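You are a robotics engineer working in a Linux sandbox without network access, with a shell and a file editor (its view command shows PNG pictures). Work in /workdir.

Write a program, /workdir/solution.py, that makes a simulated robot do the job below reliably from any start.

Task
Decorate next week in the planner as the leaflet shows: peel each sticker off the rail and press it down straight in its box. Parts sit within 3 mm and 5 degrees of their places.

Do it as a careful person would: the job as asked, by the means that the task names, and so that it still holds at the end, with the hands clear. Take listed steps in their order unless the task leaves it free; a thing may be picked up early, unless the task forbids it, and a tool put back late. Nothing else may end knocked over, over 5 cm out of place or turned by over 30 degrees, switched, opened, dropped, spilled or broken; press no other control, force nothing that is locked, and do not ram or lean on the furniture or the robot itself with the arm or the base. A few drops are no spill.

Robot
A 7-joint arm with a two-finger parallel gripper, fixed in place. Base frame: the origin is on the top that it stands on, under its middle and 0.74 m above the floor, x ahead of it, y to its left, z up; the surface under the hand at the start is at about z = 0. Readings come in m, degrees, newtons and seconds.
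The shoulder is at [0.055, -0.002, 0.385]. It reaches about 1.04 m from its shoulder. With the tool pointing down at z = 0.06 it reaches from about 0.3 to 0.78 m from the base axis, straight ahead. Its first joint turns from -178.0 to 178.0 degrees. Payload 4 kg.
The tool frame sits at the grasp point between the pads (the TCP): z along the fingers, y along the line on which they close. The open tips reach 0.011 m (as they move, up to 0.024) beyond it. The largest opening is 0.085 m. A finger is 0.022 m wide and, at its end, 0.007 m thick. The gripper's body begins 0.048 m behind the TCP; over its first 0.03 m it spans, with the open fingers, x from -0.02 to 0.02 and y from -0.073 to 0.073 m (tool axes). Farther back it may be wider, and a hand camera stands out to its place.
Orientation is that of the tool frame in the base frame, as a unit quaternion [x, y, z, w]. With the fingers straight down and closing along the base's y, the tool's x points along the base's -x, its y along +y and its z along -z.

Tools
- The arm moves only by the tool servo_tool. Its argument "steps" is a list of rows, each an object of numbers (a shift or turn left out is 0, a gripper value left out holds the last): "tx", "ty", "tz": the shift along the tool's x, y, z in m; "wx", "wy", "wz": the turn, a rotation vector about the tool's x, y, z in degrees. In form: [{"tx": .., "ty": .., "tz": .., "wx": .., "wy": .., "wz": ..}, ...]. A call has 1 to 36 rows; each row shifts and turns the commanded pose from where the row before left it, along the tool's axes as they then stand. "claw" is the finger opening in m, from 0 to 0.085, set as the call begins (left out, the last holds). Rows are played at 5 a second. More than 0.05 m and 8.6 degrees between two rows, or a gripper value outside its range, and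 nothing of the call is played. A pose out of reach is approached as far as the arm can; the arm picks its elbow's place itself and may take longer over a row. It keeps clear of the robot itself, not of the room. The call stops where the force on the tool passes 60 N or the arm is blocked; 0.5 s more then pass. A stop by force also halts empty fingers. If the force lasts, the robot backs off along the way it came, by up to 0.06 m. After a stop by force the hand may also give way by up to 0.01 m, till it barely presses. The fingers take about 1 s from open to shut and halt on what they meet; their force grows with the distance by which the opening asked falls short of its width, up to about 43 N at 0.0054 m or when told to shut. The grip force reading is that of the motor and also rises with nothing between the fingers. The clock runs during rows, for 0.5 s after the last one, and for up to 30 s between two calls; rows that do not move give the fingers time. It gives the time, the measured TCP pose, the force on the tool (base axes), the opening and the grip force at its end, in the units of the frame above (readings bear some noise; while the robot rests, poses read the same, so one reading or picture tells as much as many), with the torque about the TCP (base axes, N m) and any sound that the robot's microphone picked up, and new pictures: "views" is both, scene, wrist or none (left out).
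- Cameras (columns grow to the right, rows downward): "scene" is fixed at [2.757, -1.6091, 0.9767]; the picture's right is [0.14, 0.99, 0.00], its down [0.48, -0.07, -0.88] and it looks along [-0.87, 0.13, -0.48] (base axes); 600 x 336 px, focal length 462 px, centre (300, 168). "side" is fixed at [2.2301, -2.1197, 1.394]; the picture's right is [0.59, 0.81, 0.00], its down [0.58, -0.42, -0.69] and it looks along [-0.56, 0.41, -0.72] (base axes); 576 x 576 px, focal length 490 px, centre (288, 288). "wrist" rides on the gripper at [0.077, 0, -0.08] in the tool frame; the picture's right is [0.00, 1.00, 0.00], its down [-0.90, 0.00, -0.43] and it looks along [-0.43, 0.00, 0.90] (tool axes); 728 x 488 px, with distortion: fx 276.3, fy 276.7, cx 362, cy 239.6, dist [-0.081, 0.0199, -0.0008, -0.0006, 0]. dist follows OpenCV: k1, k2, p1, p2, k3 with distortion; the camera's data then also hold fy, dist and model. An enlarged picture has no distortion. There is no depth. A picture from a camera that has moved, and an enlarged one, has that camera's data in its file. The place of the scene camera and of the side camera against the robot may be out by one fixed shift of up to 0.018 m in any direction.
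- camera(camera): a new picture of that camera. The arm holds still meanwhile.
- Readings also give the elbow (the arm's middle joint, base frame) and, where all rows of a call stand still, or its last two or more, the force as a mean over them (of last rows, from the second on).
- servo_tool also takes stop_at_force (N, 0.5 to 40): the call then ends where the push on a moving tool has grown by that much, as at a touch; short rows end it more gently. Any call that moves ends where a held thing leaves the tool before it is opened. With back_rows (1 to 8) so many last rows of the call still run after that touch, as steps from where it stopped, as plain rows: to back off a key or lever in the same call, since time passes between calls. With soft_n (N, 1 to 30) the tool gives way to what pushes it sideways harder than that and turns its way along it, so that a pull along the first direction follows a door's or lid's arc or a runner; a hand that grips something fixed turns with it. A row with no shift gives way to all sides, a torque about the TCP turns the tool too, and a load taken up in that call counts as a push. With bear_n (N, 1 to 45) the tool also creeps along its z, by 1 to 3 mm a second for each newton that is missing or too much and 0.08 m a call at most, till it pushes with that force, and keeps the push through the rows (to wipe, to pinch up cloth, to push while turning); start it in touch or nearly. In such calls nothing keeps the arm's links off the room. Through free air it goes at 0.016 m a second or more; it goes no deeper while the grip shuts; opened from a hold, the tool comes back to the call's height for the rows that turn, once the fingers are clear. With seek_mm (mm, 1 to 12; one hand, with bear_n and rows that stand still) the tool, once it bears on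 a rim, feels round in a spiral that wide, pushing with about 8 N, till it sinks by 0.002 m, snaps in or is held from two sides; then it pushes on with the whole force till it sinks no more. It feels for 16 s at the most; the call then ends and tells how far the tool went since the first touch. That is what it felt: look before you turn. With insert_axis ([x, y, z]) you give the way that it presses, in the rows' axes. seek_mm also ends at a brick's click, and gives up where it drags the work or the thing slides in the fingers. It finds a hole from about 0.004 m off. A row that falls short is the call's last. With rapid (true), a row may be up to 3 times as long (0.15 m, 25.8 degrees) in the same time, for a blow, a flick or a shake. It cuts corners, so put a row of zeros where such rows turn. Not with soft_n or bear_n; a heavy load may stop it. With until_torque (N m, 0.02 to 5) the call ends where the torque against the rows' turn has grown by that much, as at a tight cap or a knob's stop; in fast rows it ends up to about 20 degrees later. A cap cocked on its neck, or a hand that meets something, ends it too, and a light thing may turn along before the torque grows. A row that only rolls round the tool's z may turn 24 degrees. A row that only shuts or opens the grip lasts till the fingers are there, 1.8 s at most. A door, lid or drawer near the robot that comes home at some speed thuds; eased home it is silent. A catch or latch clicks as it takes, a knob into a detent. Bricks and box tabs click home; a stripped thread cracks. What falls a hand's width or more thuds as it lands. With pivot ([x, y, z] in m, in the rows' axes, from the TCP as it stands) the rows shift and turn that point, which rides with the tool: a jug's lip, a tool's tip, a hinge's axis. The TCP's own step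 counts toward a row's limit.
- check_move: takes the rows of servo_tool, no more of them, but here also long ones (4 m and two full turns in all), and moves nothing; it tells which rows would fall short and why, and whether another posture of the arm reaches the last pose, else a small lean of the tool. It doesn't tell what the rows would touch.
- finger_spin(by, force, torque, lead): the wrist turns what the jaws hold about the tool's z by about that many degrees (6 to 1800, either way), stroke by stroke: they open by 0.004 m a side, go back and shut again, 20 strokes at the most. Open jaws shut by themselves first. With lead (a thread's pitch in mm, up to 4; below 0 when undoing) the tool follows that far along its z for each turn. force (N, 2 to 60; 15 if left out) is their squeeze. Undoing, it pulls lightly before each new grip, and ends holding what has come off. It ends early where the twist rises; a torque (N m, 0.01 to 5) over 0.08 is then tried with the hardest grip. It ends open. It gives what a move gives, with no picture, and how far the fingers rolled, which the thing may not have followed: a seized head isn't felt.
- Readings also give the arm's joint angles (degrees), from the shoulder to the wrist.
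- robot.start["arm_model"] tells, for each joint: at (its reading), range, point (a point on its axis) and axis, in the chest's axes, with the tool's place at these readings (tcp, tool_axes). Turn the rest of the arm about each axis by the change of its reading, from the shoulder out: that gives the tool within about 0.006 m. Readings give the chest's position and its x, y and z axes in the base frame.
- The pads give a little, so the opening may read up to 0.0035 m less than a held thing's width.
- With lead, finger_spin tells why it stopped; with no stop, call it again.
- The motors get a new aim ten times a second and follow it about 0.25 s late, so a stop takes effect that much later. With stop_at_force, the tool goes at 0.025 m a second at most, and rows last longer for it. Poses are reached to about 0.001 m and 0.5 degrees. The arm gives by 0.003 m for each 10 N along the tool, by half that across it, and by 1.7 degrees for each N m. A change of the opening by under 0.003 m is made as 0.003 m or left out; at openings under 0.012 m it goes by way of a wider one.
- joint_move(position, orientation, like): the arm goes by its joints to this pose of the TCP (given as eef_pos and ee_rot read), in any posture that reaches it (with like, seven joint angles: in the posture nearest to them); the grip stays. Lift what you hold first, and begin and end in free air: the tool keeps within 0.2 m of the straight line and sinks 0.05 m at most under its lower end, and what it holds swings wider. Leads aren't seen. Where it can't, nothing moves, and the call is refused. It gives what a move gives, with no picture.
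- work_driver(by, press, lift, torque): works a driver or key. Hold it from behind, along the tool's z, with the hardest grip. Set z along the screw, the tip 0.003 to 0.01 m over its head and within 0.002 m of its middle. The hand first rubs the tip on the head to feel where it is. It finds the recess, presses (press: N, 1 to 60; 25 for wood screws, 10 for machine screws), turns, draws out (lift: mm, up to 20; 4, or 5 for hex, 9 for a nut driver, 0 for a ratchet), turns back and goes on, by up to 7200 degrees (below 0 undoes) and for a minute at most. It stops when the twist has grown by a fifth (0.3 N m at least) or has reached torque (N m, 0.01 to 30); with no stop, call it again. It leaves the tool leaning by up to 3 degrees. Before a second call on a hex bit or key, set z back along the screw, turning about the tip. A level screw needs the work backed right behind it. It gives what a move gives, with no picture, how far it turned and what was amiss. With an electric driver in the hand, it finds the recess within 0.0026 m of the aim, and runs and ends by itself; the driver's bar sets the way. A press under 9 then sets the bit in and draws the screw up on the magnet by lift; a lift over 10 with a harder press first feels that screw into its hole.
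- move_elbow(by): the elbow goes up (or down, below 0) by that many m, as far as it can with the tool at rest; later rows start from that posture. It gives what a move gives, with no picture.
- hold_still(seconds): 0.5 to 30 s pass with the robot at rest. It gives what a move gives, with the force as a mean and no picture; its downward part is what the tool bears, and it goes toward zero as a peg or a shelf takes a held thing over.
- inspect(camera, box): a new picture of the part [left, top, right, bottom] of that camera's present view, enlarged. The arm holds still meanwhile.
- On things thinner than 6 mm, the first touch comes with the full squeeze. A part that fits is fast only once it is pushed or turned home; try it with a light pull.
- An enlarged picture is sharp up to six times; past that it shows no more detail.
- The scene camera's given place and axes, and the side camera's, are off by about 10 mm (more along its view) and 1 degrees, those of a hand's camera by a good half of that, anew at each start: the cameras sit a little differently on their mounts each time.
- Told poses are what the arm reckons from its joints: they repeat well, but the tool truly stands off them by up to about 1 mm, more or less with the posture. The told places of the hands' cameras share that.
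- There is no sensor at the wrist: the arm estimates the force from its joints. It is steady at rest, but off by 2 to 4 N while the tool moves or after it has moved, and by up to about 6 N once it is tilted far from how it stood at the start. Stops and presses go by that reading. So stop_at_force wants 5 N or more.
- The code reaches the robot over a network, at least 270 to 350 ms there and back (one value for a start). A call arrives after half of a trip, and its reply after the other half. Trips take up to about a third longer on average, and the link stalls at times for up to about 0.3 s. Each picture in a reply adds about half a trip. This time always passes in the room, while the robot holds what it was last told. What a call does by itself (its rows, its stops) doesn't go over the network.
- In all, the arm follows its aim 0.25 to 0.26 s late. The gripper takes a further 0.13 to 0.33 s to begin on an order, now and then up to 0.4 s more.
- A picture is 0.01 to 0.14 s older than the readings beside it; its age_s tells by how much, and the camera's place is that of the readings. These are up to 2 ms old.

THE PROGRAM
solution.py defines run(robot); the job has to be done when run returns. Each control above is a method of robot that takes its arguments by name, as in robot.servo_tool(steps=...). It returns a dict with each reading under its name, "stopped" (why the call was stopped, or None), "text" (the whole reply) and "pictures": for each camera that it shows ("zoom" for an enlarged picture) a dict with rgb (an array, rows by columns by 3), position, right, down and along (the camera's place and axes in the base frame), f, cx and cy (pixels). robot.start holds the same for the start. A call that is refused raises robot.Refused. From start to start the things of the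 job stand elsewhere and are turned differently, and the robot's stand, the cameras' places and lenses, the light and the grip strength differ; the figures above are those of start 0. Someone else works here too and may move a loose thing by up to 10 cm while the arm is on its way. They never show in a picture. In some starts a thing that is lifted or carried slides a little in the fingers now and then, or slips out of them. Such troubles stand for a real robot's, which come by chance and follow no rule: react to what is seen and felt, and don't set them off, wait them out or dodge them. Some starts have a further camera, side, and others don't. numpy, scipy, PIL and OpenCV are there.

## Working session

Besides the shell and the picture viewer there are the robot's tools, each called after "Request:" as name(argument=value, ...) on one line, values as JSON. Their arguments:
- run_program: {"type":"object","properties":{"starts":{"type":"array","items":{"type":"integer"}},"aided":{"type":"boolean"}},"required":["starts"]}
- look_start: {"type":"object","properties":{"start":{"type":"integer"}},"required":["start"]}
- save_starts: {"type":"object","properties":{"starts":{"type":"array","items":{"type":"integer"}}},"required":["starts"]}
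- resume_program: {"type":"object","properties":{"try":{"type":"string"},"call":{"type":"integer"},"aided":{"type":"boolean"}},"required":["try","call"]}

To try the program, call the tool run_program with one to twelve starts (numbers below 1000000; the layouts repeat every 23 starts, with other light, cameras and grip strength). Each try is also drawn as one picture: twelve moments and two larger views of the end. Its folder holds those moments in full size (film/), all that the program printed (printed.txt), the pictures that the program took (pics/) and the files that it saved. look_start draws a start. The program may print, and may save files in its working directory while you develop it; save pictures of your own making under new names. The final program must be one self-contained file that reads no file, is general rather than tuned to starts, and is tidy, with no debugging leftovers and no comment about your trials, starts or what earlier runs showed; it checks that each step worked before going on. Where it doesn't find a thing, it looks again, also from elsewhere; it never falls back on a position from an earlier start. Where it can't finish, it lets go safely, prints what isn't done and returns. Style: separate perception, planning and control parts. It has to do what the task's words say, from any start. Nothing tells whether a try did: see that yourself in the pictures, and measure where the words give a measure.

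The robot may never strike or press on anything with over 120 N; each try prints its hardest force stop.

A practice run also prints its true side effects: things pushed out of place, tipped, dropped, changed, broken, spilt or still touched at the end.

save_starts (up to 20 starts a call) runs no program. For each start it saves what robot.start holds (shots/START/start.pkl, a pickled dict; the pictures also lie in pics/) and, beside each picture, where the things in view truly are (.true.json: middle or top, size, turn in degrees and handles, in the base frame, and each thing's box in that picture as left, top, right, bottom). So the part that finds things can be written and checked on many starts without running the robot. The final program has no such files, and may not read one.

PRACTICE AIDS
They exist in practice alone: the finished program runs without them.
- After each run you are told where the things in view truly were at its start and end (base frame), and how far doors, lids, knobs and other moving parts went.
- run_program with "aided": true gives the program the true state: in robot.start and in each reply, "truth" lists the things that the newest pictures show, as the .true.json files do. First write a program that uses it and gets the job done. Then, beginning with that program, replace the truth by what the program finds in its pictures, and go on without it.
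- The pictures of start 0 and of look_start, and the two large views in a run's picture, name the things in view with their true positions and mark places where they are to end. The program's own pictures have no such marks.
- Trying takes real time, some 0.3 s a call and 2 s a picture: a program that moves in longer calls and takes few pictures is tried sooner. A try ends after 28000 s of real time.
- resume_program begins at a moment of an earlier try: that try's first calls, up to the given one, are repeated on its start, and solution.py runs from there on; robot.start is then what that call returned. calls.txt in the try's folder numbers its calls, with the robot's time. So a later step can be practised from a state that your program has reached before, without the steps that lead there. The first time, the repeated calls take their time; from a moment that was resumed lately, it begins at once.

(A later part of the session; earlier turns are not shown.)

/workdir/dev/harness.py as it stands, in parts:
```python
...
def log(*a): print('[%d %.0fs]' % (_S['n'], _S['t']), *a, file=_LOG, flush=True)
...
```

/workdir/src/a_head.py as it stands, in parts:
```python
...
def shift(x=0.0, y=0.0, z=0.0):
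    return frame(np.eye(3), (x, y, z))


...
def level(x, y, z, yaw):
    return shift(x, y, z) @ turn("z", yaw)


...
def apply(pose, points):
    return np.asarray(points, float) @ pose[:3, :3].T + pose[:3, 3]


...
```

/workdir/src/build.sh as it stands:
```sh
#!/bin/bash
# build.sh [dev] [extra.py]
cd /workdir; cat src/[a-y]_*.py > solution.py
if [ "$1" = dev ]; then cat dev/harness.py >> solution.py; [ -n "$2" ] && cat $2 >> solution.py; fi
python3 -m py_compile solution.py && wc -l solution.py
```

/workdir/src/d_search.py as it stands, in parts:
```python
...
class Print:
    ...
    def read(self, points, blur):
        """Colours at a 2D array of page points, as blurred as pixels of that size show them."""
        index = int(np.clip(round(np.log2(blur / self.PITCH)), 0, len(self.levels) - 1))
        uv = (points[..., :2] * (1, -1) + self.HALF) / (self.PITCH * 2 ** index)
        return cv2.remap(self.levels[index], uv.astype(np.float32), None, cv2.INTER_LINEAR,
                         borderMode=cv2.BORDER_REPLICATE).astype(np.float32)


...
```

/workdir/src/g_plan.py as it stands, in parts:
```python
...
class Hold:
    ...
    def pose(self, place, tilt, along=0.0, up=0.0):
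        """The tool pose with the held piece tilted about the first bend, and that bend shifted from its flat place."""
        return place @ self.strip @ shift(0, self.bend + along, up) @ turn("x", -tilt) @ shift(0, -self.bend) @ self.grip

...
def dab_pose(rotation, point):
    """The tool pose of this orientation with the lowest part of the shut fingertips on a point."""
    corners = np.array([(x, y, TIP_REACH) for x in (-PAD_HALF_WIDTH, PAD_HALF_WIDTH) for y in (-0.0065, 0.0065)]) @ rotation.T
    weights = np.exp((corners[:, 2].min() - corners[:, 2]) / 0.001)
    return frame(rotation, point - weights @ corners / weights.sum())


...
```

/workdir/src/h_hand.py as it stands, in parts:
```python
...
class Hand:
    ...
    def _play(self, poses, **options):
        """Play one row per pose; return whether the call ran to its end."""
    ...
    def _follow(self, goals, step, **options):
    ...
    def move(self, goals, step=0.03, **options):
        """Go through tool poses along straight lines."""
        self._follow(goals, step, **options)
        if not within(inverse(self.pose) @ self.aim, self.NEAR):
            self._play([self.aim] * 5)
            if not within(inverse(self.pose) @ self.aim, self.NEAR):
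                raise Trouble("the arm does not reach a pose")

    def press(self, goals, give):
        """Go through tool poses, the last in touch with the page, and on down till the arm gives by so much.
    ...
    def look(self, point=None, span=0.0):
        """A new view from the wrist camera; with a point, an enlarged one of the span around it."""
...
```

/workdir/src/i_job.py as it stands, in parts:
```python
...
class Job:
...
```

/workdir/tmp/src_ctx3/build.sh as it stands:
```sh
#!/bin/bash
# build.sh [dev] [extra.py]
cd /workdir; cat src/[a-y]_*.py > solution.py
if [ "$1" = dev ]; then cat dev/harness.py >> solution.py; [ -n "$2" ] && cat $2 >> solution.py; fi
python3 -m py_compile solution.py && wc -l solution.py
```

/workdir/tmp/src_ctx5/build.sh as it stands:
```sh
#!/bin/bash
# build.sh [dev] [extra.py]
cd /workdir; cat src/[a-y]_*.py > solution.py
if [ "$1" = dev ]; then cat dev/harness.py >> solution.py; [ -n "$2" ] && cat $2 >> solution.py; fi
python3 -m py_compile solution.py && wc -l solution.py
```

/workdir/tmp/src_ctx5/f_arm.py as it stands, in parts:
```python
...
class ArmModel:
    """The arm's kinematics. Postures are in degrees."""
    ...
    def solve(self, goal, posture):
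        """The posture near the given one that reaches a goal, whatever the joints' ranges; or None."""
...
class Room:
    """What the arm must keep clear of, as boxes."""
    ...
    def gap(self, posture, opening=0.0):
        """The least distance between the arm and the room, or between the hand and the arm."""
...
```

```bash
cd /workdir; cat > tmp/exp35.py <<'E'
def decorate(job):
    hand = job.hand
    def state(tag):
        hand.look(); t = [t for n, t in _S['truth'].items() if n.startswith('yellow')][0]
        P = _S['truth']['open weekly planner']
        log(tag, t['centre'], t['yaw'], 'tilt', t['tilt'], t['foot_top_z'], 'planner', P['centre'], P['yaw']); return t
    t = state('start')
    R = hand.pose[:3, :3]; place = level(*t['centre'][:2], 0.020, t['yaw'])
    def dab(y, depth, hold=2):
        d = dab_pose(R, apply(place, (0, y, 0)))
        hand.move([shift(z=0.006) @ d], 0.02)
        hand._follow([shift(z=-depth) @ d] + [shift(z=-depth) @ d] * hold, 0.004)
        log('   dab', y, depth, 'z %.1f' % ((hand.pose[2, 3] - d[2, 3]) * 1000), hand.reading['wrist_force'])
        hand._follow([d, shift(z=0.04) @ d], 0.02)
    dab(0.016, 0.008); state('far')
    dab(-0.002, 0.008); state('mid 8')
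    dab(-0.002, 0.008, 25); state('mid 8 long')
    for depth in (0.014, 0.02, 0.026):
        dab(-0.004, depth); t = state('mid %g' % depth)
        if t['tilt'] == 0: break
    dab(-0.016, 0.008); state('end')
Job.decorate = decorate
E
src/build.sh dev tmp/exp35.py
```

```text
1712 solution.py
```

Request:
resume_program(try="029_start1", call=118, aided=true)

```text
start 1: the program ran to its end; ended at 300 s after 31 calls; force stops 0; side effects: none; picture: runs/035_start1/film.png
truly, at the start (base frame, m): blue dotted sticker middle [0.846, 0.238, 0.079], turned -180.0 degrees; yellow sunflower sticker middle [0.785, 0.238, 0.079], turned -180.0 degrees; purple garland sticker middle [0.704, 0.239, 0.079], turned -180.0 degrees; green gingham sticker middle [0.623, 0.238, 0.079], turned -180.0 degrees; black night-flower sticker middle [0.562, 0.238, 0.079], turned -180.0 degrees; teal checklist sticker middle [0.501, 0.238, 0.079], turned -180.0 degrees; red pinstripe sticker middle [0.44, 0.238, 0.079], turned -180.0 degrees; orange striped sticker middle [0.358, 0.239, 0.079], turned -180.0 degrees; pink paw-print sticker middle [0.277, 0.238, 0.079], turned -180.0 degrees; brown leopard sticker middle [0.216, 0.238, 0.079], turned -180.0 degrees; sticker board middle [0.53, 0.36, 0.04], turned -180.0 degrees; open weekly planner middle [0.53, 0.402, 0.024], turned -180.0 degrees; layout leaflet middle [0.471, -0.022, 0.133], turned -163.0 degrees
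truly, at the end (base frame, m): blue dotted sticker middle [0.407, 0.446, 0.02], turned -180.0 degrees; yellow sunflower sticker middle [0.655, 0.393, 0.021], turned 179.0 degrees; purple garland sticker middle [0.704, 0.24, 0.079], turned 180.0 degrees; green gingham sticker middle [0.623, 0.238, 0.079], turned 180.0 degrees; black night-flower sticker middle [0.562, 0.238, 0.079], turned 180.0 degrees; teal checklist sticker middle [0.501, 0.238, 0.079], turned 180.0 degrees; red pinstripe sticker middle [0.44, 0.238, 0.079], turned 180.0 degrees; orange striped sticker middle [0.359, 0.24, 0.079], turned 180.0 degrees; pink paw-print sticker middle [0.277, 0.238, 0.079], turned 180.0 degrees; brown leopard sticker middle [0.216, 0.238, 0.079], turned 180.0 degrees; open weekly planner middle [0.531, 0.403, 0.024], turned -180.0 degrees; sticker board middle [0.53, 0.36, 0.04], turned 180.0 degrees
Not done: no sticker is placed.
```

```bash
cd /workdir; cat runs/035_start1/log.txt; cat runs/035_start1/printed.txt | head
```

```text
[1 250s] start [0.654, 0.392, 0.021] 179.0 tilt 8 [0.02, 0.023] planner [0.53, 0.402, 0.024] 180.0
[3 255s]    dab 0.016 0.008 z 0.7 [-3.0, -2.6, 9.6]
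[5 256s] far [0.654, 0.392, 0.021] 179.0 tilt 8 [0.02, 0.023] planner [0.53, 0.402, 0.024] 180.0
[7 260s]    dab -0.002 0.008 z 2.4 [-5.8, -4.4, 14.5]
[9 262s] mid 8 [0.654, 0.392, 0.021] 179.0 tilt 8 [0.02, 0.023] planner [0.53, 0.402, 0.024] 180.0
[11 270s]    dab -0.002 0.008 z 2.4 [-5.6, -4.6, 14.5]
[13 272s] mid 8 long [0.654, 0.392, 0.021] 179.0 tilt 8 [0.02, 0.023] planner [0.531, 0.403, 0.024] -180.0
[15 276s]    dab -0.004 0.014 z 2.5 [-9.1, -8.2, 22.4]
[17 277s] mid 0.014 [0.654, 0.392, 0.021] 179.0 tilt 8 [0.02, 0.023] planner [0.531, 0.403, 0.024] -180.0
[19 282s]    dab -0.004 0.02 z 2.3 [-13.1, -8.2, 30.7]
[21 283s] mid 0.02 [0.654, 0.392, 0.021] 179.0 tilt 8 [0.02, 0.023] planner [0.531, 0.403, 0.024] -180.0
[23 288s]    dab -0.004 0.026 z 2.4 [-15.0, -10.2, 36.1]
[25 290s] mid 0.026 [0.655, 0.392, 0.021] 179.0 tilt 8 [0.02, 0.023] planner [0.531, 0.403, 0.024] -180.0
[27 293s]    dab -0.016 0.008 z 1.3 [-4.6, -1.5, 9.0]
[29 295s] end [0.655, 0.393, 0.021] 179.0 tilt 8 [0.02, 0.023] planner [0.531, 0.403, 0.024] -180.0
[31 300s] end real 681
Not done: no sticker is placed.
```

```bash
cd /workdir; cat > tmp/exp36.py <<'E'
MODE = 'tap'
def decorate(job):
    hand = job.hand
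    def state(tag):
        hand.look(); t = [t for n, t in _S['truth'].items() if n.startswith('yellow')][0]
        log(tag, t['centre'], t['yaw'], 'tilt', t['tilt'], t['foot_top_z']); return t
    t = state('start')
    R = hand.pose[:3, :3]; place = level(*t['centre'][:2], 0.020, t['yaw'])
    def at(y, x=0): return dab_pose(R, apply(place, (x, y, 0)))
    def rep(tag, d): log('   ', tag, 'z %.1f' % ((hand.pose[2, 3] - d[2, 3]) * 1000), hand.reading['wrist_force'])
    if MODE == 'tap':
        d = at(-0.002)
        hand.move([shift(z=0.03) @ d], 0.02)
        hand._play([shift(z=-0.008) @ d] * 2); rep('tap', d)
    hand._follow([d, shift(z=0.04) @ d], 0.02)
    state(MODE)
Job.decorate = decorate
Job.stand_clear = lambda j: 0
E
src/build.sh dev tmp/exp36.py
```

```text
1708 solution.py
```

Request:
resume_program(try="029_start1", call=109, aided=true)

```text
start 1: the program ran to its end; ended at 234 s after 5 calls; force stops 0; side effects: none; picture: runs/036_start1/film.png
truly, at the start (base frame, m): blue dotted sticker middle [0.846, 0.238, 0.079], turned -180.0 degrees; yellow sunflower sticker middle [0.785, 0.238, 0.079], turned -180.0 degrees; purple garland sticker middle [0.704, 0.239, 0.079], turned -180.0 degrees; green gingham sticker middle [0.623, 0.238, 0.079], turned -180.0 degrees; black night-flower sticker middle [0.562, 0.238, 0.079], turned -180.0 degrees; teal checklist sticker middle [0.501, 0.238, 0.079], turned -180.0 degrees; red pinstripe sticker middle [0.44, 0.238, 0.079], turned -180.0 degrees; orange striped sticker middle [0.358, 0.239, 0.079], turned -180.0 degrees; pink paw-print sticker middle [0.277, 0.238, 0.079], turned -180.0 degrees; brown leopard sticker middle [0.216, 0.238, 0.079], turned -180.0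 degrees; sticker board middle [0.53, 0.36, 0.04], turned -180.0 degrees; open weekly planner middle [0.53, 0.402, 0.024], turned -180.0 degrees; layout leaflet middle [0.471, -0.022, 0.133], turned -163.0 degrees
truly, at the end (base frame, m): blue dotted sticker middle [0.406, 0.446, 0.02], turned -180.0 degrees; yellow sunflower sticker middle [0.654, 0.392, 0.02], turned 179.0 degrees; purple garland sticker middle [0.704, 0.24, 0.079], turned 180.0 degrees; green gingham sticker middle [0.623, 0.238, 0.079], turned 180.0 degrees; black night-flower sticker middle [0.562, 0.238, 0.079], turned 180.0 degrees; teal checklist sticker middle [0.501, 0.238, 0.079], turned 180.0 degrees; red pinstripe sticker middle [0.44, 0.238, 0.079], turned 180.0 degrees; orange striped sticker middle [0.358, 0.24, 0.079], turned 180.0 degrees; pink paw-print sticker middle [0.277, 0.238, 0.079], turned 180.0 degrees; brown leopard sticker middle [0.216, 0.238, 0.079], turned 180.0 degrees; open weekly planner middle [0.53, 0.402, 0.024], turned 180.0 degrees; sticker board middle [0.53, 0.36, 0.04], turned 180.0 degrees
Not done: no sticker is placed.
```

```bash
cd /workdir; cat runs/036_start1/log.txt
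```

```text
[1 228s] start [0.654, 0.392, 0.022] 179.0 tilt 8 [0.02, 0.025]
[3 232s]     tap z 0.7 [-2.2, -1.5, 10.6]
[5 233s] tap [0.654, 0.392, 0.02] 179.0 tilt 0 [0.02, 0.02]
[5 233s] end real 558
```

```bash
cd /workdir; python3 - <<'E'
s=open('tmp/exp36.py').read()
s=s.replace("MODE = 'tap'","MODE = 'slow'").replace("    hand._follow([d, shift(z=0.04)","""    if MODE == 'slow':
        d = at(0, 0.0095)
        hand.move([shift(z=0.005) @ d], 0.02)
        hand.press([d], 0.006); rep('slow', d)
    if MODE == 'mid':
        d = at(0)
        hand.move([shift(z=0.012) @ d], 0.02)
        hand._play([shift(z=-0.0077) @ d] * 2); rep('mid', d)
    if MODE == 'farfirst':
        d = at(0.016)
        hand.move([shift(z=0.005) @ d], 0.02)
        hand.press([d], 0.006); rep('far', d)
        hand.move([shift(z=0.02) @ d, shift(z=0.03) @ at(0)], 0.02); d = at(0)
        hand._play([shift(z=-0.0077) @ d] * 2); rep('mid', d)
    hand._follow([d, shift(z=0.04)""")
open('tmp/exp36.py','w').write(s)
E
src/build.sh dev tmp/exp36.py
```

```text
1722 solution.py
```

Request:
resume_program(try="029_start1", call=109, aided=true)

```text
start 1: the program ran to its end; ended at 235 s after 5 calls; force stops 0; side effects: none; picture: runs/037_start1/film.png
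truly, at the start (base frame, m): blue dotted sticker middle [0.846, 0.238, 0.079], turned -180.0 degrees; yellow sunflower sticker middle [0.785, 0.238, 0.079], turned -180.0 degrees; purple garland sticker middle [0.704, 0.239, 0.079], turned -180.0 degrees; green gingham sticker middle [0.623, 0.238, 0.079], turned -180.0 degrees; black night-flower sticker middle [0.562, 0.238, 0.079], turned -180.0 degrees; teal checklist sticker middle [0.501, 0.238, 0.079], turned -180.0 degrees; red pinstripe sticker middle [0.44, 0.238, 0.079], turned -180.0 degrees; orange striped sticker middle [0.358, 0.239, 0.079], turned -180.0 degrees; pink paw-print sticker middle [0.277, 0.238, 0.079], turned -180.0 degrees; brown leopard sticker middle [0.216, 0.238, 0.079], turned -180.0 degrees; sticker board middle [0.53, 0.36, 0.04], turned -180.0 degrees; open weekly planner middle [0.53, 0.402, 0.024], turned -180.0 degrees; layout leaflet middle [0.471, -0.022, 0.133], turned -163.0 degrees
truly, at the end (base frame, m): blue dotted sticker middle [0.406, 0.446, 0.02], turned -180.0 degrees; yellow sunflower sticker middle [0.654, 0.392, 0.022], turned 179.0 degrees; purple garland sticker middle [0.704, 0.24, 0.079], turned 180.0 degrees; green gingham sticker middle [0.623, 0.238, 0.079], turned 180.0 degrees; black night-flower sticker middle [0.562, 0.238, 0.079], turned 180.0 degrees; red pinstripe sticker middle [0.44, 0.238, 0.079], turned 180.0 degrees; orange striped sticker middle [0.358, 0.24, 0.079], turned 180.0 degrees; pink paw-print sticker middle [0.277, 0.238, 0.079], turned 180.0 degrees; brown leopard sticker middle [0.216, 0.238, 0.079], turned 180.0 degrees; open weekly planner middle [0.53, 0.402, 0.024], turned 180.0 degrees; sticker board middle [0.53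, 0.36, 0.04], turned 180.0 degrees; layout leaflet middle [0.471, -0.022, 0.133], turned -163.0 degrees
Not done: no sticker is placed.
```

```bash
cd /workdir; cat runs/037_start1/log.txt; sed -i "s/^MODE = .*/MODE = 'mid'/" tmp/exp36.py; src/build.sh dev tmp/exp36.py
```

```text
[1 228s] start [0.654, 0.392, 0.022] 179.0 tilt 8 [0.02, 0.025]
[3 232s]     slow z 2.0 [-5.4, -5.1, 10.9]
[5 234s] slow [0.654, 0.392, 0.022] 179.0 tilt 8 [0.02, 0.025]
[5 234s] end real 17
1722 solution.py
```

Request:
resume_program(try="029_start1", call=109, aided=true)

```text
start 1: the program ran to its end; ended at 234 s after 5 calls; force stops 0; side effects: none; picture: runs/038_start1/film.png
truly, at the start (base frame, m): blue dotted sticker middle [0.846, 0.238, 0.079], turned -180.0 degrees; yellow sunflower sticker middle [0.785, 0.238, 0.079], turned -180.0 degrees; purple garland sticker middle [0.704, 0.239, 0.079], turned -180.0 degrees; green gingham sticker middle [0.623, 0.238, 0.079], turned -180.0 degrees; black night-flower sticker middle [0.562, 0.238, 0.079], turned -180.0 degrees; teal checklist sticker middle [0.501, 0.238, 0.079], turned -180.0 degrees; red pinstripe sticker middle [0.44, 0.238, 0.079], turned -180.0 degrees; orange striped sticker middle [0.358, 0.239, 0.079], turned -180.0 degrees; pink paw-print sticker middle [0.277, 0.238, 0.079], turned -180.0 degrees; brown leopard sticker middle [0.216, 0.238, 0.079], turned -180.0 degrees; sticker board middle [0.53, 0.36, 0.04], turned -180.0 degrees; open weekly planner middle [0.53, 0.402, 0.024], turned -180.0 degrees; layout leaflet middle [0.471, -0.022, 0.133], turned -163.0 degrees
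truly, at the end (base frame, m): blue dotted sticker middle [0.406, 0.446, 0.02], turned -180.0 degrees; yellow sunflower sticker middle [0.654, 0.392, 0.02], turned 179.0 degrees; purple garland sticker middle [0.704, 0.24, 0.079], turned 180.0 degrees; green gingham sticker middle [0.623, 0.238, 0.079], turned 180.0 degrees; black night-flower sticker middle [0.562, 0.238, 0.079], turned 180.0 degrees; teal checklist sticker middle [0.501, 0.238, 0.079], turned 180.0 degrees; red pinstripe sticker middle [0.44, 0.238, 0.079], turned 180.0 degrees; orange striped sticker middle [0.358, 0.24, 0.079], turned 180.0 degrees; pink paw-print sticker middle [0.277, 0.238, 0.079], turned 180.0 degrees; brown leopard sticker middle [0.216, 0.238, 0.079], turned 180.0 degrees; open weekly planner middle [0.53, 0.402, 0.024], turned 180.0 degrees; sticker board middle [0.53, 0.36, 0.04], turned 180.0 degrees; layout leaflet middle [0.471, -0.022, 0.133], turned -163.0 degrees
Not done: no sticker is placed.
```

```bash
cd /workdir; cat runs/038_start1/log.txt
```

```text
[1 228s] start [0.654, 0.392, 0.022] 179.0 tilt 8 [0.02, 0.025]
[3 232s]     mid z 0.7 [-3.1, -2.6, 10.3]
[5 234s] mid [0.654, 0.392, 0.02] 179.0 tilt 0 [0.02, 0.02]
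[5 234s] end real 19
```

```bash
cd /workdir; python3 - <<'E'
s=open('tmp/exp36.py').read()
s=s.replace("MODE = 'mid'","MODE = 'low'").replace("    hand._follow([d, shift(z=0.04)","""    if MODE == 'low':
        d = at(0)
        hand.move([shift(z=0.005) @ d], 0.02)
        hand._play([shift(z=-0.005) @ d, shift(z=-0.0077) @ d]); rep('low', d)
    if MODE == 'slowc':
        d = at(0)
        hand.move([shift(z=0.005) @ d], 0.02)
        hand.press([d], 0.006); rep('slowc', d)
    hand._follow([d, shift(z=0.04)""")
open('tmp/exp36.py','w').write(s)
E
src/build.sh dev tmp/exp36.py
```

```text
1730 solution.py
```

Request:
resume_program(try="029_start1", call=109, aided=true)

```text
start 1: the program ran to its end; ended at 234 s after 5 calls; force stops 0; side effects: none; picture: runs/039_start1/film.png
truly, at the start (base frame, m): blue dotted sticker middle [0.846, 0.238, 0.079], turned -180.0 degrees; yellow sunflower sticker middle [0.785, 0.238, 0.079], turned -180.0 degrees; purple garland sticker middle [0.704, 0.239, 0.079], turned -180.0 degrees; green gingham sticker middle [0.623, 0.238, 0.079], turned -180.0 degrees; black night-flower sticker middle [0.562, 0.238, 0.079], turned -180.0 degrees; teal checklist sticker middle [0.501, 0.238, 0.079], turned -180.0 degrees; red pinstripe sticker middle [0.44, 0.238, 0.079], turned -180.0 degrees; orange striped sticker middle [0.358, 0.239, 0.079], turned -180.0 degrees; pink paw-print sticker middle [0.277, 0.238, 0.079], turned -180.0 degrees; brown leopard sticker middle [0.216, 0.238, 0.079], turned -180.0 degrees; sticker board middle [0.53, 0.36, 0.04], turned -180.0 degrees; open weekly planner middle [0.53, 0.402, 0.024], turned -180.0 degrees; layout leaflet middle [0.471, -0.022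, 0.133], turned -163.0 degrees
truly, at the end (base frame, m): blue dotted sticker middle [0.406, 0.446, 0.02], turned -180.0 degrees; yellow sunflower sticker middle [0.654, 0.392, 0.02], turned 179.0 degrees; purple garland sticker middle [0.704, 0.24, 0.079], turned 180.0 degrees; green gingham sticker middle [0.623, 0.238, 0.079], turned 180.0 degrees; black night-flower sticker middle [0.562, 0.238, 0.079], turned 180.0 degrees; teal checklist sticker middle [0.501, 0.238, 0.079], turned 180.0 degrees; red pinstripe sticker middle [0.44, 0.238, 0.079], turned 180.0 degrees; orange striped sticker middle [0.358, 0.24, 0.079], turned 180.0 degrees; pink paw-print sticker middle [0.277, 0.238, 0.079], turned 180.0 degrees; brown leopard sticker middle [0.216, 0.238, 0.079], turned 180.0 degrees; open weekly planner middle [0.53, 0.402, 0.024], turned 180.0 degrees; sticker board middle [0.53, 0.36, 0.04], turned 180.0 degrees; layout leaflet middle [0.471, -0.022, 0.133], turned -163.0 degrees
Not done: no sticker is placed.
```

```bash
cd /workdir; cat runs/039_start1/log.txt
```

```text
[1 228s] start [0.654, 0.392, 0.022] 179.0 tilt 8 [0.02, 0.025]
[3 232s]     low z 0.7 [-2.4, -1.3, 11.0]
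[5 234s] low [0.654, 0.392, 0.02] 179.0 tilt 0 [0.02, 0.02]
[5 234s] end real 16
```

```bash
cd /workdir; sed -i "s/^MODE = .*/MODE = 'slowc'/" tmp/exp36.py; src/build.sh dev tmp/exp36.py
```

```text
1730 solution.py
```

Request:
resume_program(try="029_start1", call=109, aided=true)

```text
start 1: the program ran to its end; ended at 235 s after 5 calls; force stops 0; side effects: none; picture: runs/040_start1/film.png
truly, at the start (base frame, m): blue dotted sticker middle [0.846, 0.238, 0.079], turned -180.0 degrees; yellow sunflower sticker middle [0.785, 0.238, 0.079], turned -180.0 degrees; purple garland sticker middle [0.704, 0.239, 0.079], turned -180.0 degrees; green gingham sticker middle [0.623, 0.238, 0.079], turned -180.0 degrees; black night-flower sticker middle [0.562, 0.238, 0.079], turned -180.0 degrees; teal checklist sticker middle [0.501, 0.238, 0.079], turned -180.0 degrees; red pinstripe sticker middle [0.44, 0.238, 0.079], turned -180.0 degrees; orange striped sticker middle [0.358, 0.239, 0.079], turned -180.0 degrees; pink paw-print sticker middle [0.277, 0.238, 0.079], turned -180.0 degrees; brown leopard sticker middle [0.216, 0.238, 0.079], turned -180.0 degrees; sticker board middle [0.53, 0.36, 0.04], turned -180.0 degrees; open weekly planner middle [0.53, 0.402, 0.024], turned -180.0 degrees; layout leaflet middle [0.471, -0.022, 0.133], turned -163.0 degrees
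truly, at the end (base frame, m): blue dotted sticker middle [0.406, 0.446, 0.02], turned -180.0 degrees; yellow sunflower sticker middle [0.654, 0.392, 0.02], turned 179.0 degrees; purple garland sticker middle [0.704, 0.24, 0.079], turned 180.0 degrees; green gingham sticker middle [0.623, 0.238, 0.079], turned 180.0 degrees; black night-flower sticker middle [0.562, 0.238, 0.079], turned 180.0 degrees; teal checklist sticker middle [0.501, 0.238, 0.079], turned 180.0 degrees; red pinstripe sticker middle [0.44, 0.238, 0.079], turned 180.0 degrees; orange striped sticker middle [0.358, 0.24, 0.079], turned 180.0 degrees; pink paw-print sticker middle [0.277, 0.238, 0.079], turned 180.0 degrees; brown leopard sticker middle [0.216, 0.238, 0.079], turned 180.0 degrees; open weekly planner middle [0.53, 0.402, 0.024], turned 180.0 degrees; sticker board middle [0.53, 0.36, 0.04], turned 180.0 degrees; layout leaflet middle [0.471, -0.022, 0.133], turned -163.0 degrees
Not done: no sticker is placed.
```

```bash
cd /workdir; cat runs/040_start1/log.txt
```

```text
[1 228s] start [0.654, 0.392, 0.022] 179.0 tilt 8 [0.02, 0.025]
[3 232s]     slowc z 0.7 [-2.9, -1.4, 9.8]
[5 234s] slowc [0.654, 0.392, 0.02] 179.0 tilt 0 [0.02, 0.02]
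[5 234s] end real 15
```

Request:
save_starts(starts=[393])

```text
shots/393: start.pkl, pics/000_scene.true.json, pics/000_wrist.true.json, pics/000_side.true.json
```

```bash
cd /workdir/dev; ls ../shots | tr '\n' ' '; cat > t66.py <<'E'
exec(open('ld.py').read())
for d in sorted(glob.glob('../shots/*/start.pkl'),key=lambda s:int(s.split('/')[2])):
    st=pickle.load(open(d,'rb')); m=ArmModel(st); q=np.array(st['joint angles'],float); r=Room(m)
    T=m.tool; q2=m.solve(shift(z=max(0,0.42-T[2,3]))@T,q)
    print(d.split('/')[2],st['eef_pos'],q,'elbow',st['elbow'],'base',m.points[0].round(3),'gap %.3f'%r.gap(q),'->',q2.round())
E
python3 t66.py
```

```text
0 1 10 11 12 13 14 15 16 17 18 19 2 20 21 22 23 3 393 4 5 6 7 8 9 0 [0.2749, -0.4786, 0.2869] [ -63.8   34.8    3.7   80.5   -2.3   64.9 -112.2] elbow [0.161, -0.218, 0.73] base [ 0.06  -0.     0.256] gap -0.018 -> [ -64.   30.    4.   64.   -2.   87. -113.]
1 [0.4238, 0.3414, 0.2665] [ 38.7  33.3  -6.9  87.9   4.4  58.9 133.3] elbow [0.2431, 0.1401, 0.7369] base [ 0.06  -0.     0.256] gap -0.038 -> [ 39.  27.  -7.  70.   3.  84. 134.]
2 [0.474, 0.2659, 0.3567] [ 20.9  28.5 -18.8  79.6   9.2  73.3 139.8] elbow [0.2479, 0.0661, 0.7549] base [ 0.06  -0.     0.257] gap 0.053 -> [ 21.  27. -19.  71.   8.  84. 141.]
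3 [0.3557, 0.3862, 0.3089] [ 47.3  29.2  -7.8  86.4   4.2  64.7 124. ] elbow [0.2019, 0.147, 0.753] base [ 0.06  -0.     0.257] gap 0.005 -> [ 47.  25.  -8.  72.   3.  83. 125.]
4 [0.2504, 0.4818, 0.2731] [ 65.4  35.1  -4.8  82.9   3.   62.2 109.2] elbow [0.166, 0.217, 0.7292] base [0.06  0.    0.256] gap -0.031 -> [ 65.  29.  -5.  65.   2.  86. 110.]
5 [0.5213, -0.1227, 0.2946] [  12.7   33.    44.    91.1  -24.5   65.8 -143.2] elbow [0.289, 0.044, 0.735] base [ 0.06  -0.     0.256] gap -0.009 -> [  14.   27.   47.   76.  -20.   85. -148.]
6 [0.486, -0.2427, 0.3077] [ -14.7   30.2   23.8   86.7  -12.9   65.8 -139. ] elbow [0.2651, -0.06, 0.7471] base [ 0.06  -0.     0.256] gap 0.004 -> [ -15.   26.   25.   72.  -11.   84. -141.]
7 [0.5186, 0.1617, 0.3124] [ -6.9  35.7 -44.1  85.2  25.6  69.6 139.2] elbow [0.299, -0.036, 0.729] base [0.06  0.    0.256] gap 0.008 -> [ -7.  31. -46.  71.  22.  86. 143.]
8 [0.4514, 0.0888, 0.3489] [-28.6  27.  -60.2  97.3  24.8  70.2 142.5] elbow [0.219, -0.0971, 0.7619] base [0.06  0.    0.256] gap 0.045 -> [-30.  23. -63.  88.  21.  82. 146.]
9 [0.3058, 0.3986, 0.341] [ 55.2  24.9  -4.5  86.9   2.   68.2 120. ] elbow [0.1649, 0.142, 0.767] base [0.06  0.    0.257] gap 0.037 -> [ 55.  22.  -4.  76.   2.  82. 120.]
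10 [0.5406, 0.0566, 0.2808] [-27.5  45.1 -61.9  88.6  41.3  71.4 139.1] elbow [0.3171, -0.1442, 0.6861] base [0.06  0.    0.256] gap -0.023 -> [-27.  38. -66.  72.  34.  91. 146.]
11 [0.4533, -0.1494, 0.3566] [  14.    22.1   49.2   95.6  -17.6   70.4 -140.9] elbow [0.2199, 0.032, 0.7729] base [ 0.06  -0.     0.257] gap 0.052 -> [  15.   19.   51.   87.  -15.   81. -144.]
12 [0.3159, -0.3173, 0.2842] [ -48.7   21.2    3.5  104.5   -1.6   54.4 -127.2] elbow [0.1561, -0.118, 0.7767] base [0.06  0.    0.256] gap -0.020 -> [ -48.   14.    4.   88.   -1.   78. -128.]
13 [0.5209, -0.1557, 0.2614] [   6.6   36.    40.8   92.1  -25.9   61.6 -138.7] elbow [0.3099, 0.0219, 0.7231] base [ 0.06  -0.     0.256] gap -0.042 -> [   8.   28.   45.   74.  -20.   86. -145.]
14 [0.4995, -0.2144, 0.357] [  -6.4   28.4   31.7   81.6  -15.1   74.2 -140.7] elbow [0.2609, -0.029, 0.753] base [0.06  0.    0.256] gap 0.053 -> [  -7.   26.   32.   73.  -14.   85. -142.]
15 [0.5379, -0.0768, 0.2962] [  22.7   36.4   53.    89.8  -30.5   69.2 -144. ] elbow [0.2969, 0.0909, 0.7199] base [ 0.06  -0.     0.256] gap -0.008 -> [  23.   31.   56.   74.  -25.   88. -149.]
16 [0.373, 0.3528, 0.2576] [ 42.4  31.1  -9.   94.1   5.6  55.3 126.7] elbow [0.2241, 0.142, 0.746] base [ 0.06  -0.     0.257] gap -0.047 -> [ 42.  23. -10.  75.   4.  82. 128.]
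17 [0.4972, 0.1135, 0.3031] [-15.8  33.1 -47.5  93.1  26.2  65.7 142. ] elbow [0.2749, -0.069, 0.7401] base [0.06  0.    0.257] gap -0.001 -> [-17.  27. -51.  78.  21.  84. 147.]
18 [-0.0882, 0.4733, 0.2674] [ 99.3  33.4 -12.5  88.3   8.   59.1  66.1] elbow [0.0279, 0.2281, 0.7372] base [ 0.06  -0.     0.257] gap -0.037 -> [ 99.  27. -14.  70.   6.  84.  68.]
19 [0.4516, 0.1947, 0.2828] [  3.9  28.7 -32.6  98.1  17.6  58.4 137.3] elbow [0.2592, 0.007, 0.756] base [ 0.06  -0.     0.257] gap -0.021 -> [  2.  22. -36.  82.  13.  81. 142.]
20 [0.4488, -0.2671, 0.3568] [ -22.5   24.7   18.3   84.9   -7.9   71.6 -138.4] elbow [0.2218, -0.0731, 0.7662] base [0.06  0.    0.256] gap 0.053 -> [ -22.   23.   19.   76.   -7.   82. -139.]
21 [0.4612, -0.2616, 0.3563] [ -15.3   26.6   28.    83.7  -12.6   72.9 -135.6] elbow [0.243, -0.056, 0.76] base [ 0.06  -0.     0.256] gap 0.052 -> [ -15.   24.   29.   75.  -12.   84. -137.]
22 [0.487, -0.2407, 0.3565] [ -12.7   28.    26.9   81.3  -12.7   73.8 -139.5] elbow [0.254, -0.0501, 0.755] base [ 0.06  -0.     0.257] gap 0.052 -> [ -13.   26.   28.   72.  -12.   84. -141.]
23 [0.4121, -0.2952, 0.2656] [ -34.5   28.5    8.3   96.4   -4.8   55.4 -135.5] elbow [0.223, -0.1191, 0.7538] base [0.06  0.    0.256] gap -0.038 -> [ -34.   21.   10.   78.   -3.   81. -137.]
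393 [-0.0055, 0.4598, 0.3019] [92.  27.  -8.8 91.7  4.5 61.7 77.9] elbow [0.059, 0.1898, 0.7601] base [0.06  0.    0.256] gap -0.002 -> [92. 22. -9. 77.  3. 81. 79.]
```

```bash
cd /workdir; wc -l src/*; cat src/build.sh; cat src/a_head.py src/b_things.py
```

```text
  100 src/a_head.py
   77 src/b_things.py
    5 src/build.sh
   79 src/c_view.py
  228 src/d_search.py
  281 src/e_find.py
  164 src/f_arm.py
  210 src/g_plan.py
  122 src/h_hand.py
  331 src/i_job.py
 1597 total
#!/bin/bash
# build.sh [dev] [extra.py]
cd /workdir; cat src/[a-y]_*.py > solution.py
if [ "$1" = dev ]; then cat dev/harness.py >> solution.py; [ -n "$2" ] && cat $2 >> solution.py; fi
python3 -m py_compile solution.py && wc -l solution.py
"""Decorate the planner as the leaflet shows.

The file has four parts: geometry and what is known of the things, perception (pictures to places),
planning (places to tool poses) and control (moves, checks and the job itself).
All lengths are in metres, all angles in degrees unless a name says otherwise.
"""
import itertools
from dataclasses import dataclass

import cv2
import numpy as np
from scipy.optimize import least_squares, linear_sum_assignment
from scipy.spatial.transform import Rotation


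# ======================================================================================================
# Geometry
# ======================================================================================================

def frame(rotation, origin=(0.0, 0.0, 0.0)):
    pose = np.eye(4)
    pose[:3, :3] = rotation
    pose[:3, 3] = origin
    return pose


def shift(x=0.0, y=0.0, z=0.0):
    return frame(np.eye(3), (x, y, z))


def turn(axis, degrees):
    i, j = {"x": (1, 2), "y": (2, 0), "z": (0, 1)}[axis]
    cos, sin = np.cos(np.radians(degrees)), np.sin(np.radians(degrees))
    pose = np.eye(4)
    pose[i, i], pose[i, j], pose[j, i], pose[j, j] = cos, -sin, sin, cos
    return pose


def level(x, y, z, yaw):
    return shift(x, y, z) @ turn("z", yaw)


def nudge(values):
    """A frame from a shift and a rotation vector (radians)."""
    return frame(Rotation.from_rotvec(values[3:6]).as_matrix(), values[:3])


def inverse(pose):
    return frame(pose[:3, :3].T, -pose[:3, :3].T @ pose[:3, 3])


def apply(pose, points):
    return np.asarray(points, float) @ pose[:3, :3].T + pose[:3, 3]


def yaw_of(pose):
    return float(np.degrees(np.arctan2(pose[1, 0], pose[0, 0])))


def apart(a, b):
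    """Distance and angle between two frames."""
    angle = Rotation.from_matrix(a[:3, :3].T @ b[:3, :3]).magnitude()
    return float(np.linalg.norm(a[:3, 3] - b[:3, 3])), float(np.degrees(angle))


def within(error, bounds):
    """Whether a small frame stays within a (distance, angle) of no change at all."""
    return bool(np.all(np.less(apart(np.eye(4), error), bounds)))


def flattened(pose, height):
    return level(*pose[:2, 3], height, yaw_of(pose))


def between(a, b, share):
    rotation = Rotation.from_matrix(a[:3, :3].T @ b[:3, :3]).as_rotvec() * share
    return frame(a[:3, :3] @ Rotation.from_rotvec(rotation).as_matrix(), a[:3, 3] + (b[:3, 3] - a[:3, 3]) * share)


def subdivide(start, goals, step, angle):
    """Poses along straight lines through the goals, at most a step and an angle apart."""
    poses = []
    for goal in goals:
        distance, rotation = apart(start, goal)
        count = max(1, int(np.ceil(max(distance / step, rotation / angle))))
        poses += [between(start, goal, (i + 1) / count) for i in range(count)]
        start = goal
    return poses


def inside(points, size):
    """Which points lie over a rectangle of this size around the origin."""
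    return (np.abs(points[..., :2]) < np.divide(size, 2)).all(-1)


def plane_grid(half_x, half_y, pitch):
    """Points of the plane z = 0 around its origin, laid out as the pixels of an upright picture."""
    columns, rows = round(half_x / pitch), round(half_y / pitch)
    x, y = np.meshgrid(np.arange(-columns, columns + 1) * pitch, np.arange(rows, -rows - 1, -1) * pitch)
    return np.stack([x, y, np.zeros_like(x)], -1)


# ======================================================================================================
# What is known of the things
# ======================================================================================================

# The planner's frame lies on the open pages, at the middle of the spiral, with y toward the headings.
PAGE_HEIGHT = 0.020
PAGES_HALF = (0.187, 0.113)
SPIRAL_HALF_WIDTH, SPIRAL_RISE = 0.016, 0.018
MAT_HALF_LENGTH = 0.36
COLUMNS = (-0.1645, -0.1240, -0.0835, -0.0430, 0.0430, 0.0835, 0.1240, 0.1645)
HEADINGS = ("NOTES", "MON", "TUE", "WED", "THU", "FRI", "SAT", "SUN")
ROWS = (0.0643, 0.0103, -0.0437)
STRIP_ROW = -0.0899
TALL, WIDE, SMALL = (0.038, 0.048), (0.078, 0.032), (0.038, 0.032)

# The rail's frame lies on its top, at the middle of its front edge. The planner lies loose before it.
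RAIL_FROM_PLANNER = shift(0.0, 0.160, 0.059)
RAIL_HALF_LENGTH, RAIL_DEPTH = 0.345, 0.04

# The leaflet's frame lies on its face, at the middle of the pictured planner.
LEAFLET_LEAN, LEAFLET_MIDDLE_HEIGHT, LEAFLET_SCALE = 60.0, 0.128, 1.037
LEAFLET_BEHIND_RAIL = 0.22

# The fingers' shut ends lie this far beyond the TCP.
TIP_REACH = 0.024
PAD_HALF_WIDTH = 0.011


@dataclass(frozen=True)
class Box:
    name: str
    x: float
    y: float
    size: tuple

    @property
    def place(self):
        return shift(self.x, self.y)

    @property
    def outline(self):
        """Half the width and height of the printed outline."""
        return self.size[0] / 2 + (0.00065 if self.size == WIDE else 0.0004), self.size[1] / 2 + 0.0003

    def covers(self, points, margin=0.0):
        return inside(points - (self.x, self.y, 0), np.add(self.size, 2 * margin))


@dataclass(eq=False)
class Sticker:
    size: tuple
    place: np.ndarray  # where it sits, in the rail's frame
    look: np.ndarray  # its face, with white paper as the measure of brightness
    box: Box = None


BOXES = [Box(f"{heading} row {row + 1}", x, y, TALL)
         for heading, x in zip(HEADINGS, COLUMNS) for row, y in enumerate(ROWS)]
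BOXES += [Box(f"{HEADINGS[i]}-{HEADINGS[i + 1]} strip", (COLUMNS[i] + COLUMNS[i + 1]) / 2, STRIP_ROW, WIDE) for i in (1, 4, 6)]
BOXES += [Box("WED strip", COLUMNS[3], STRIP_ROW, SMALL)]


def gripper_blocks(opening):
    """The gripper as convex blocks, each given by its corners in the tool frame."""
    g = opening / 2
    sections = [  # per block: (z, half size in x, inner y, outer y) at its two ends
        [(TIP_REACH, 0.011, g, g + 0.0068), (-0.014, 0.011, g, g + 0.0068)],
        [(0.020, 0.0075, g, g + 0.0125), (-0.022, 0.0135, g, g + 0.016)],
        [(-0.012, 0.0195, g, g + 0.012), (-0.070, 0.0195, 0.0, g / 3 + 0.022)],
        [(-0.018, 0.0135, g + 0.010, g + 0.031), (-0.066, 0.0135, 0.02, g / 2 + 0.064)],
        [(-0.066, 0.0135, 0.0, g / 3 + 0.064), (-0.077, 0.0135, 0.0, g / 3 + 0.063)],
        [(-0.077, 0.0195, 0.0, 0.058), (-0.095, 0.0195, 0.0, 0.04)],
    ]
    return [np.array([(sx * half, side * y, z) for z, half, inner, outer in ends for sx in (-1, 1) for y in (inner, outer)])
            for ends in sections for side in (-1, 1)]
```

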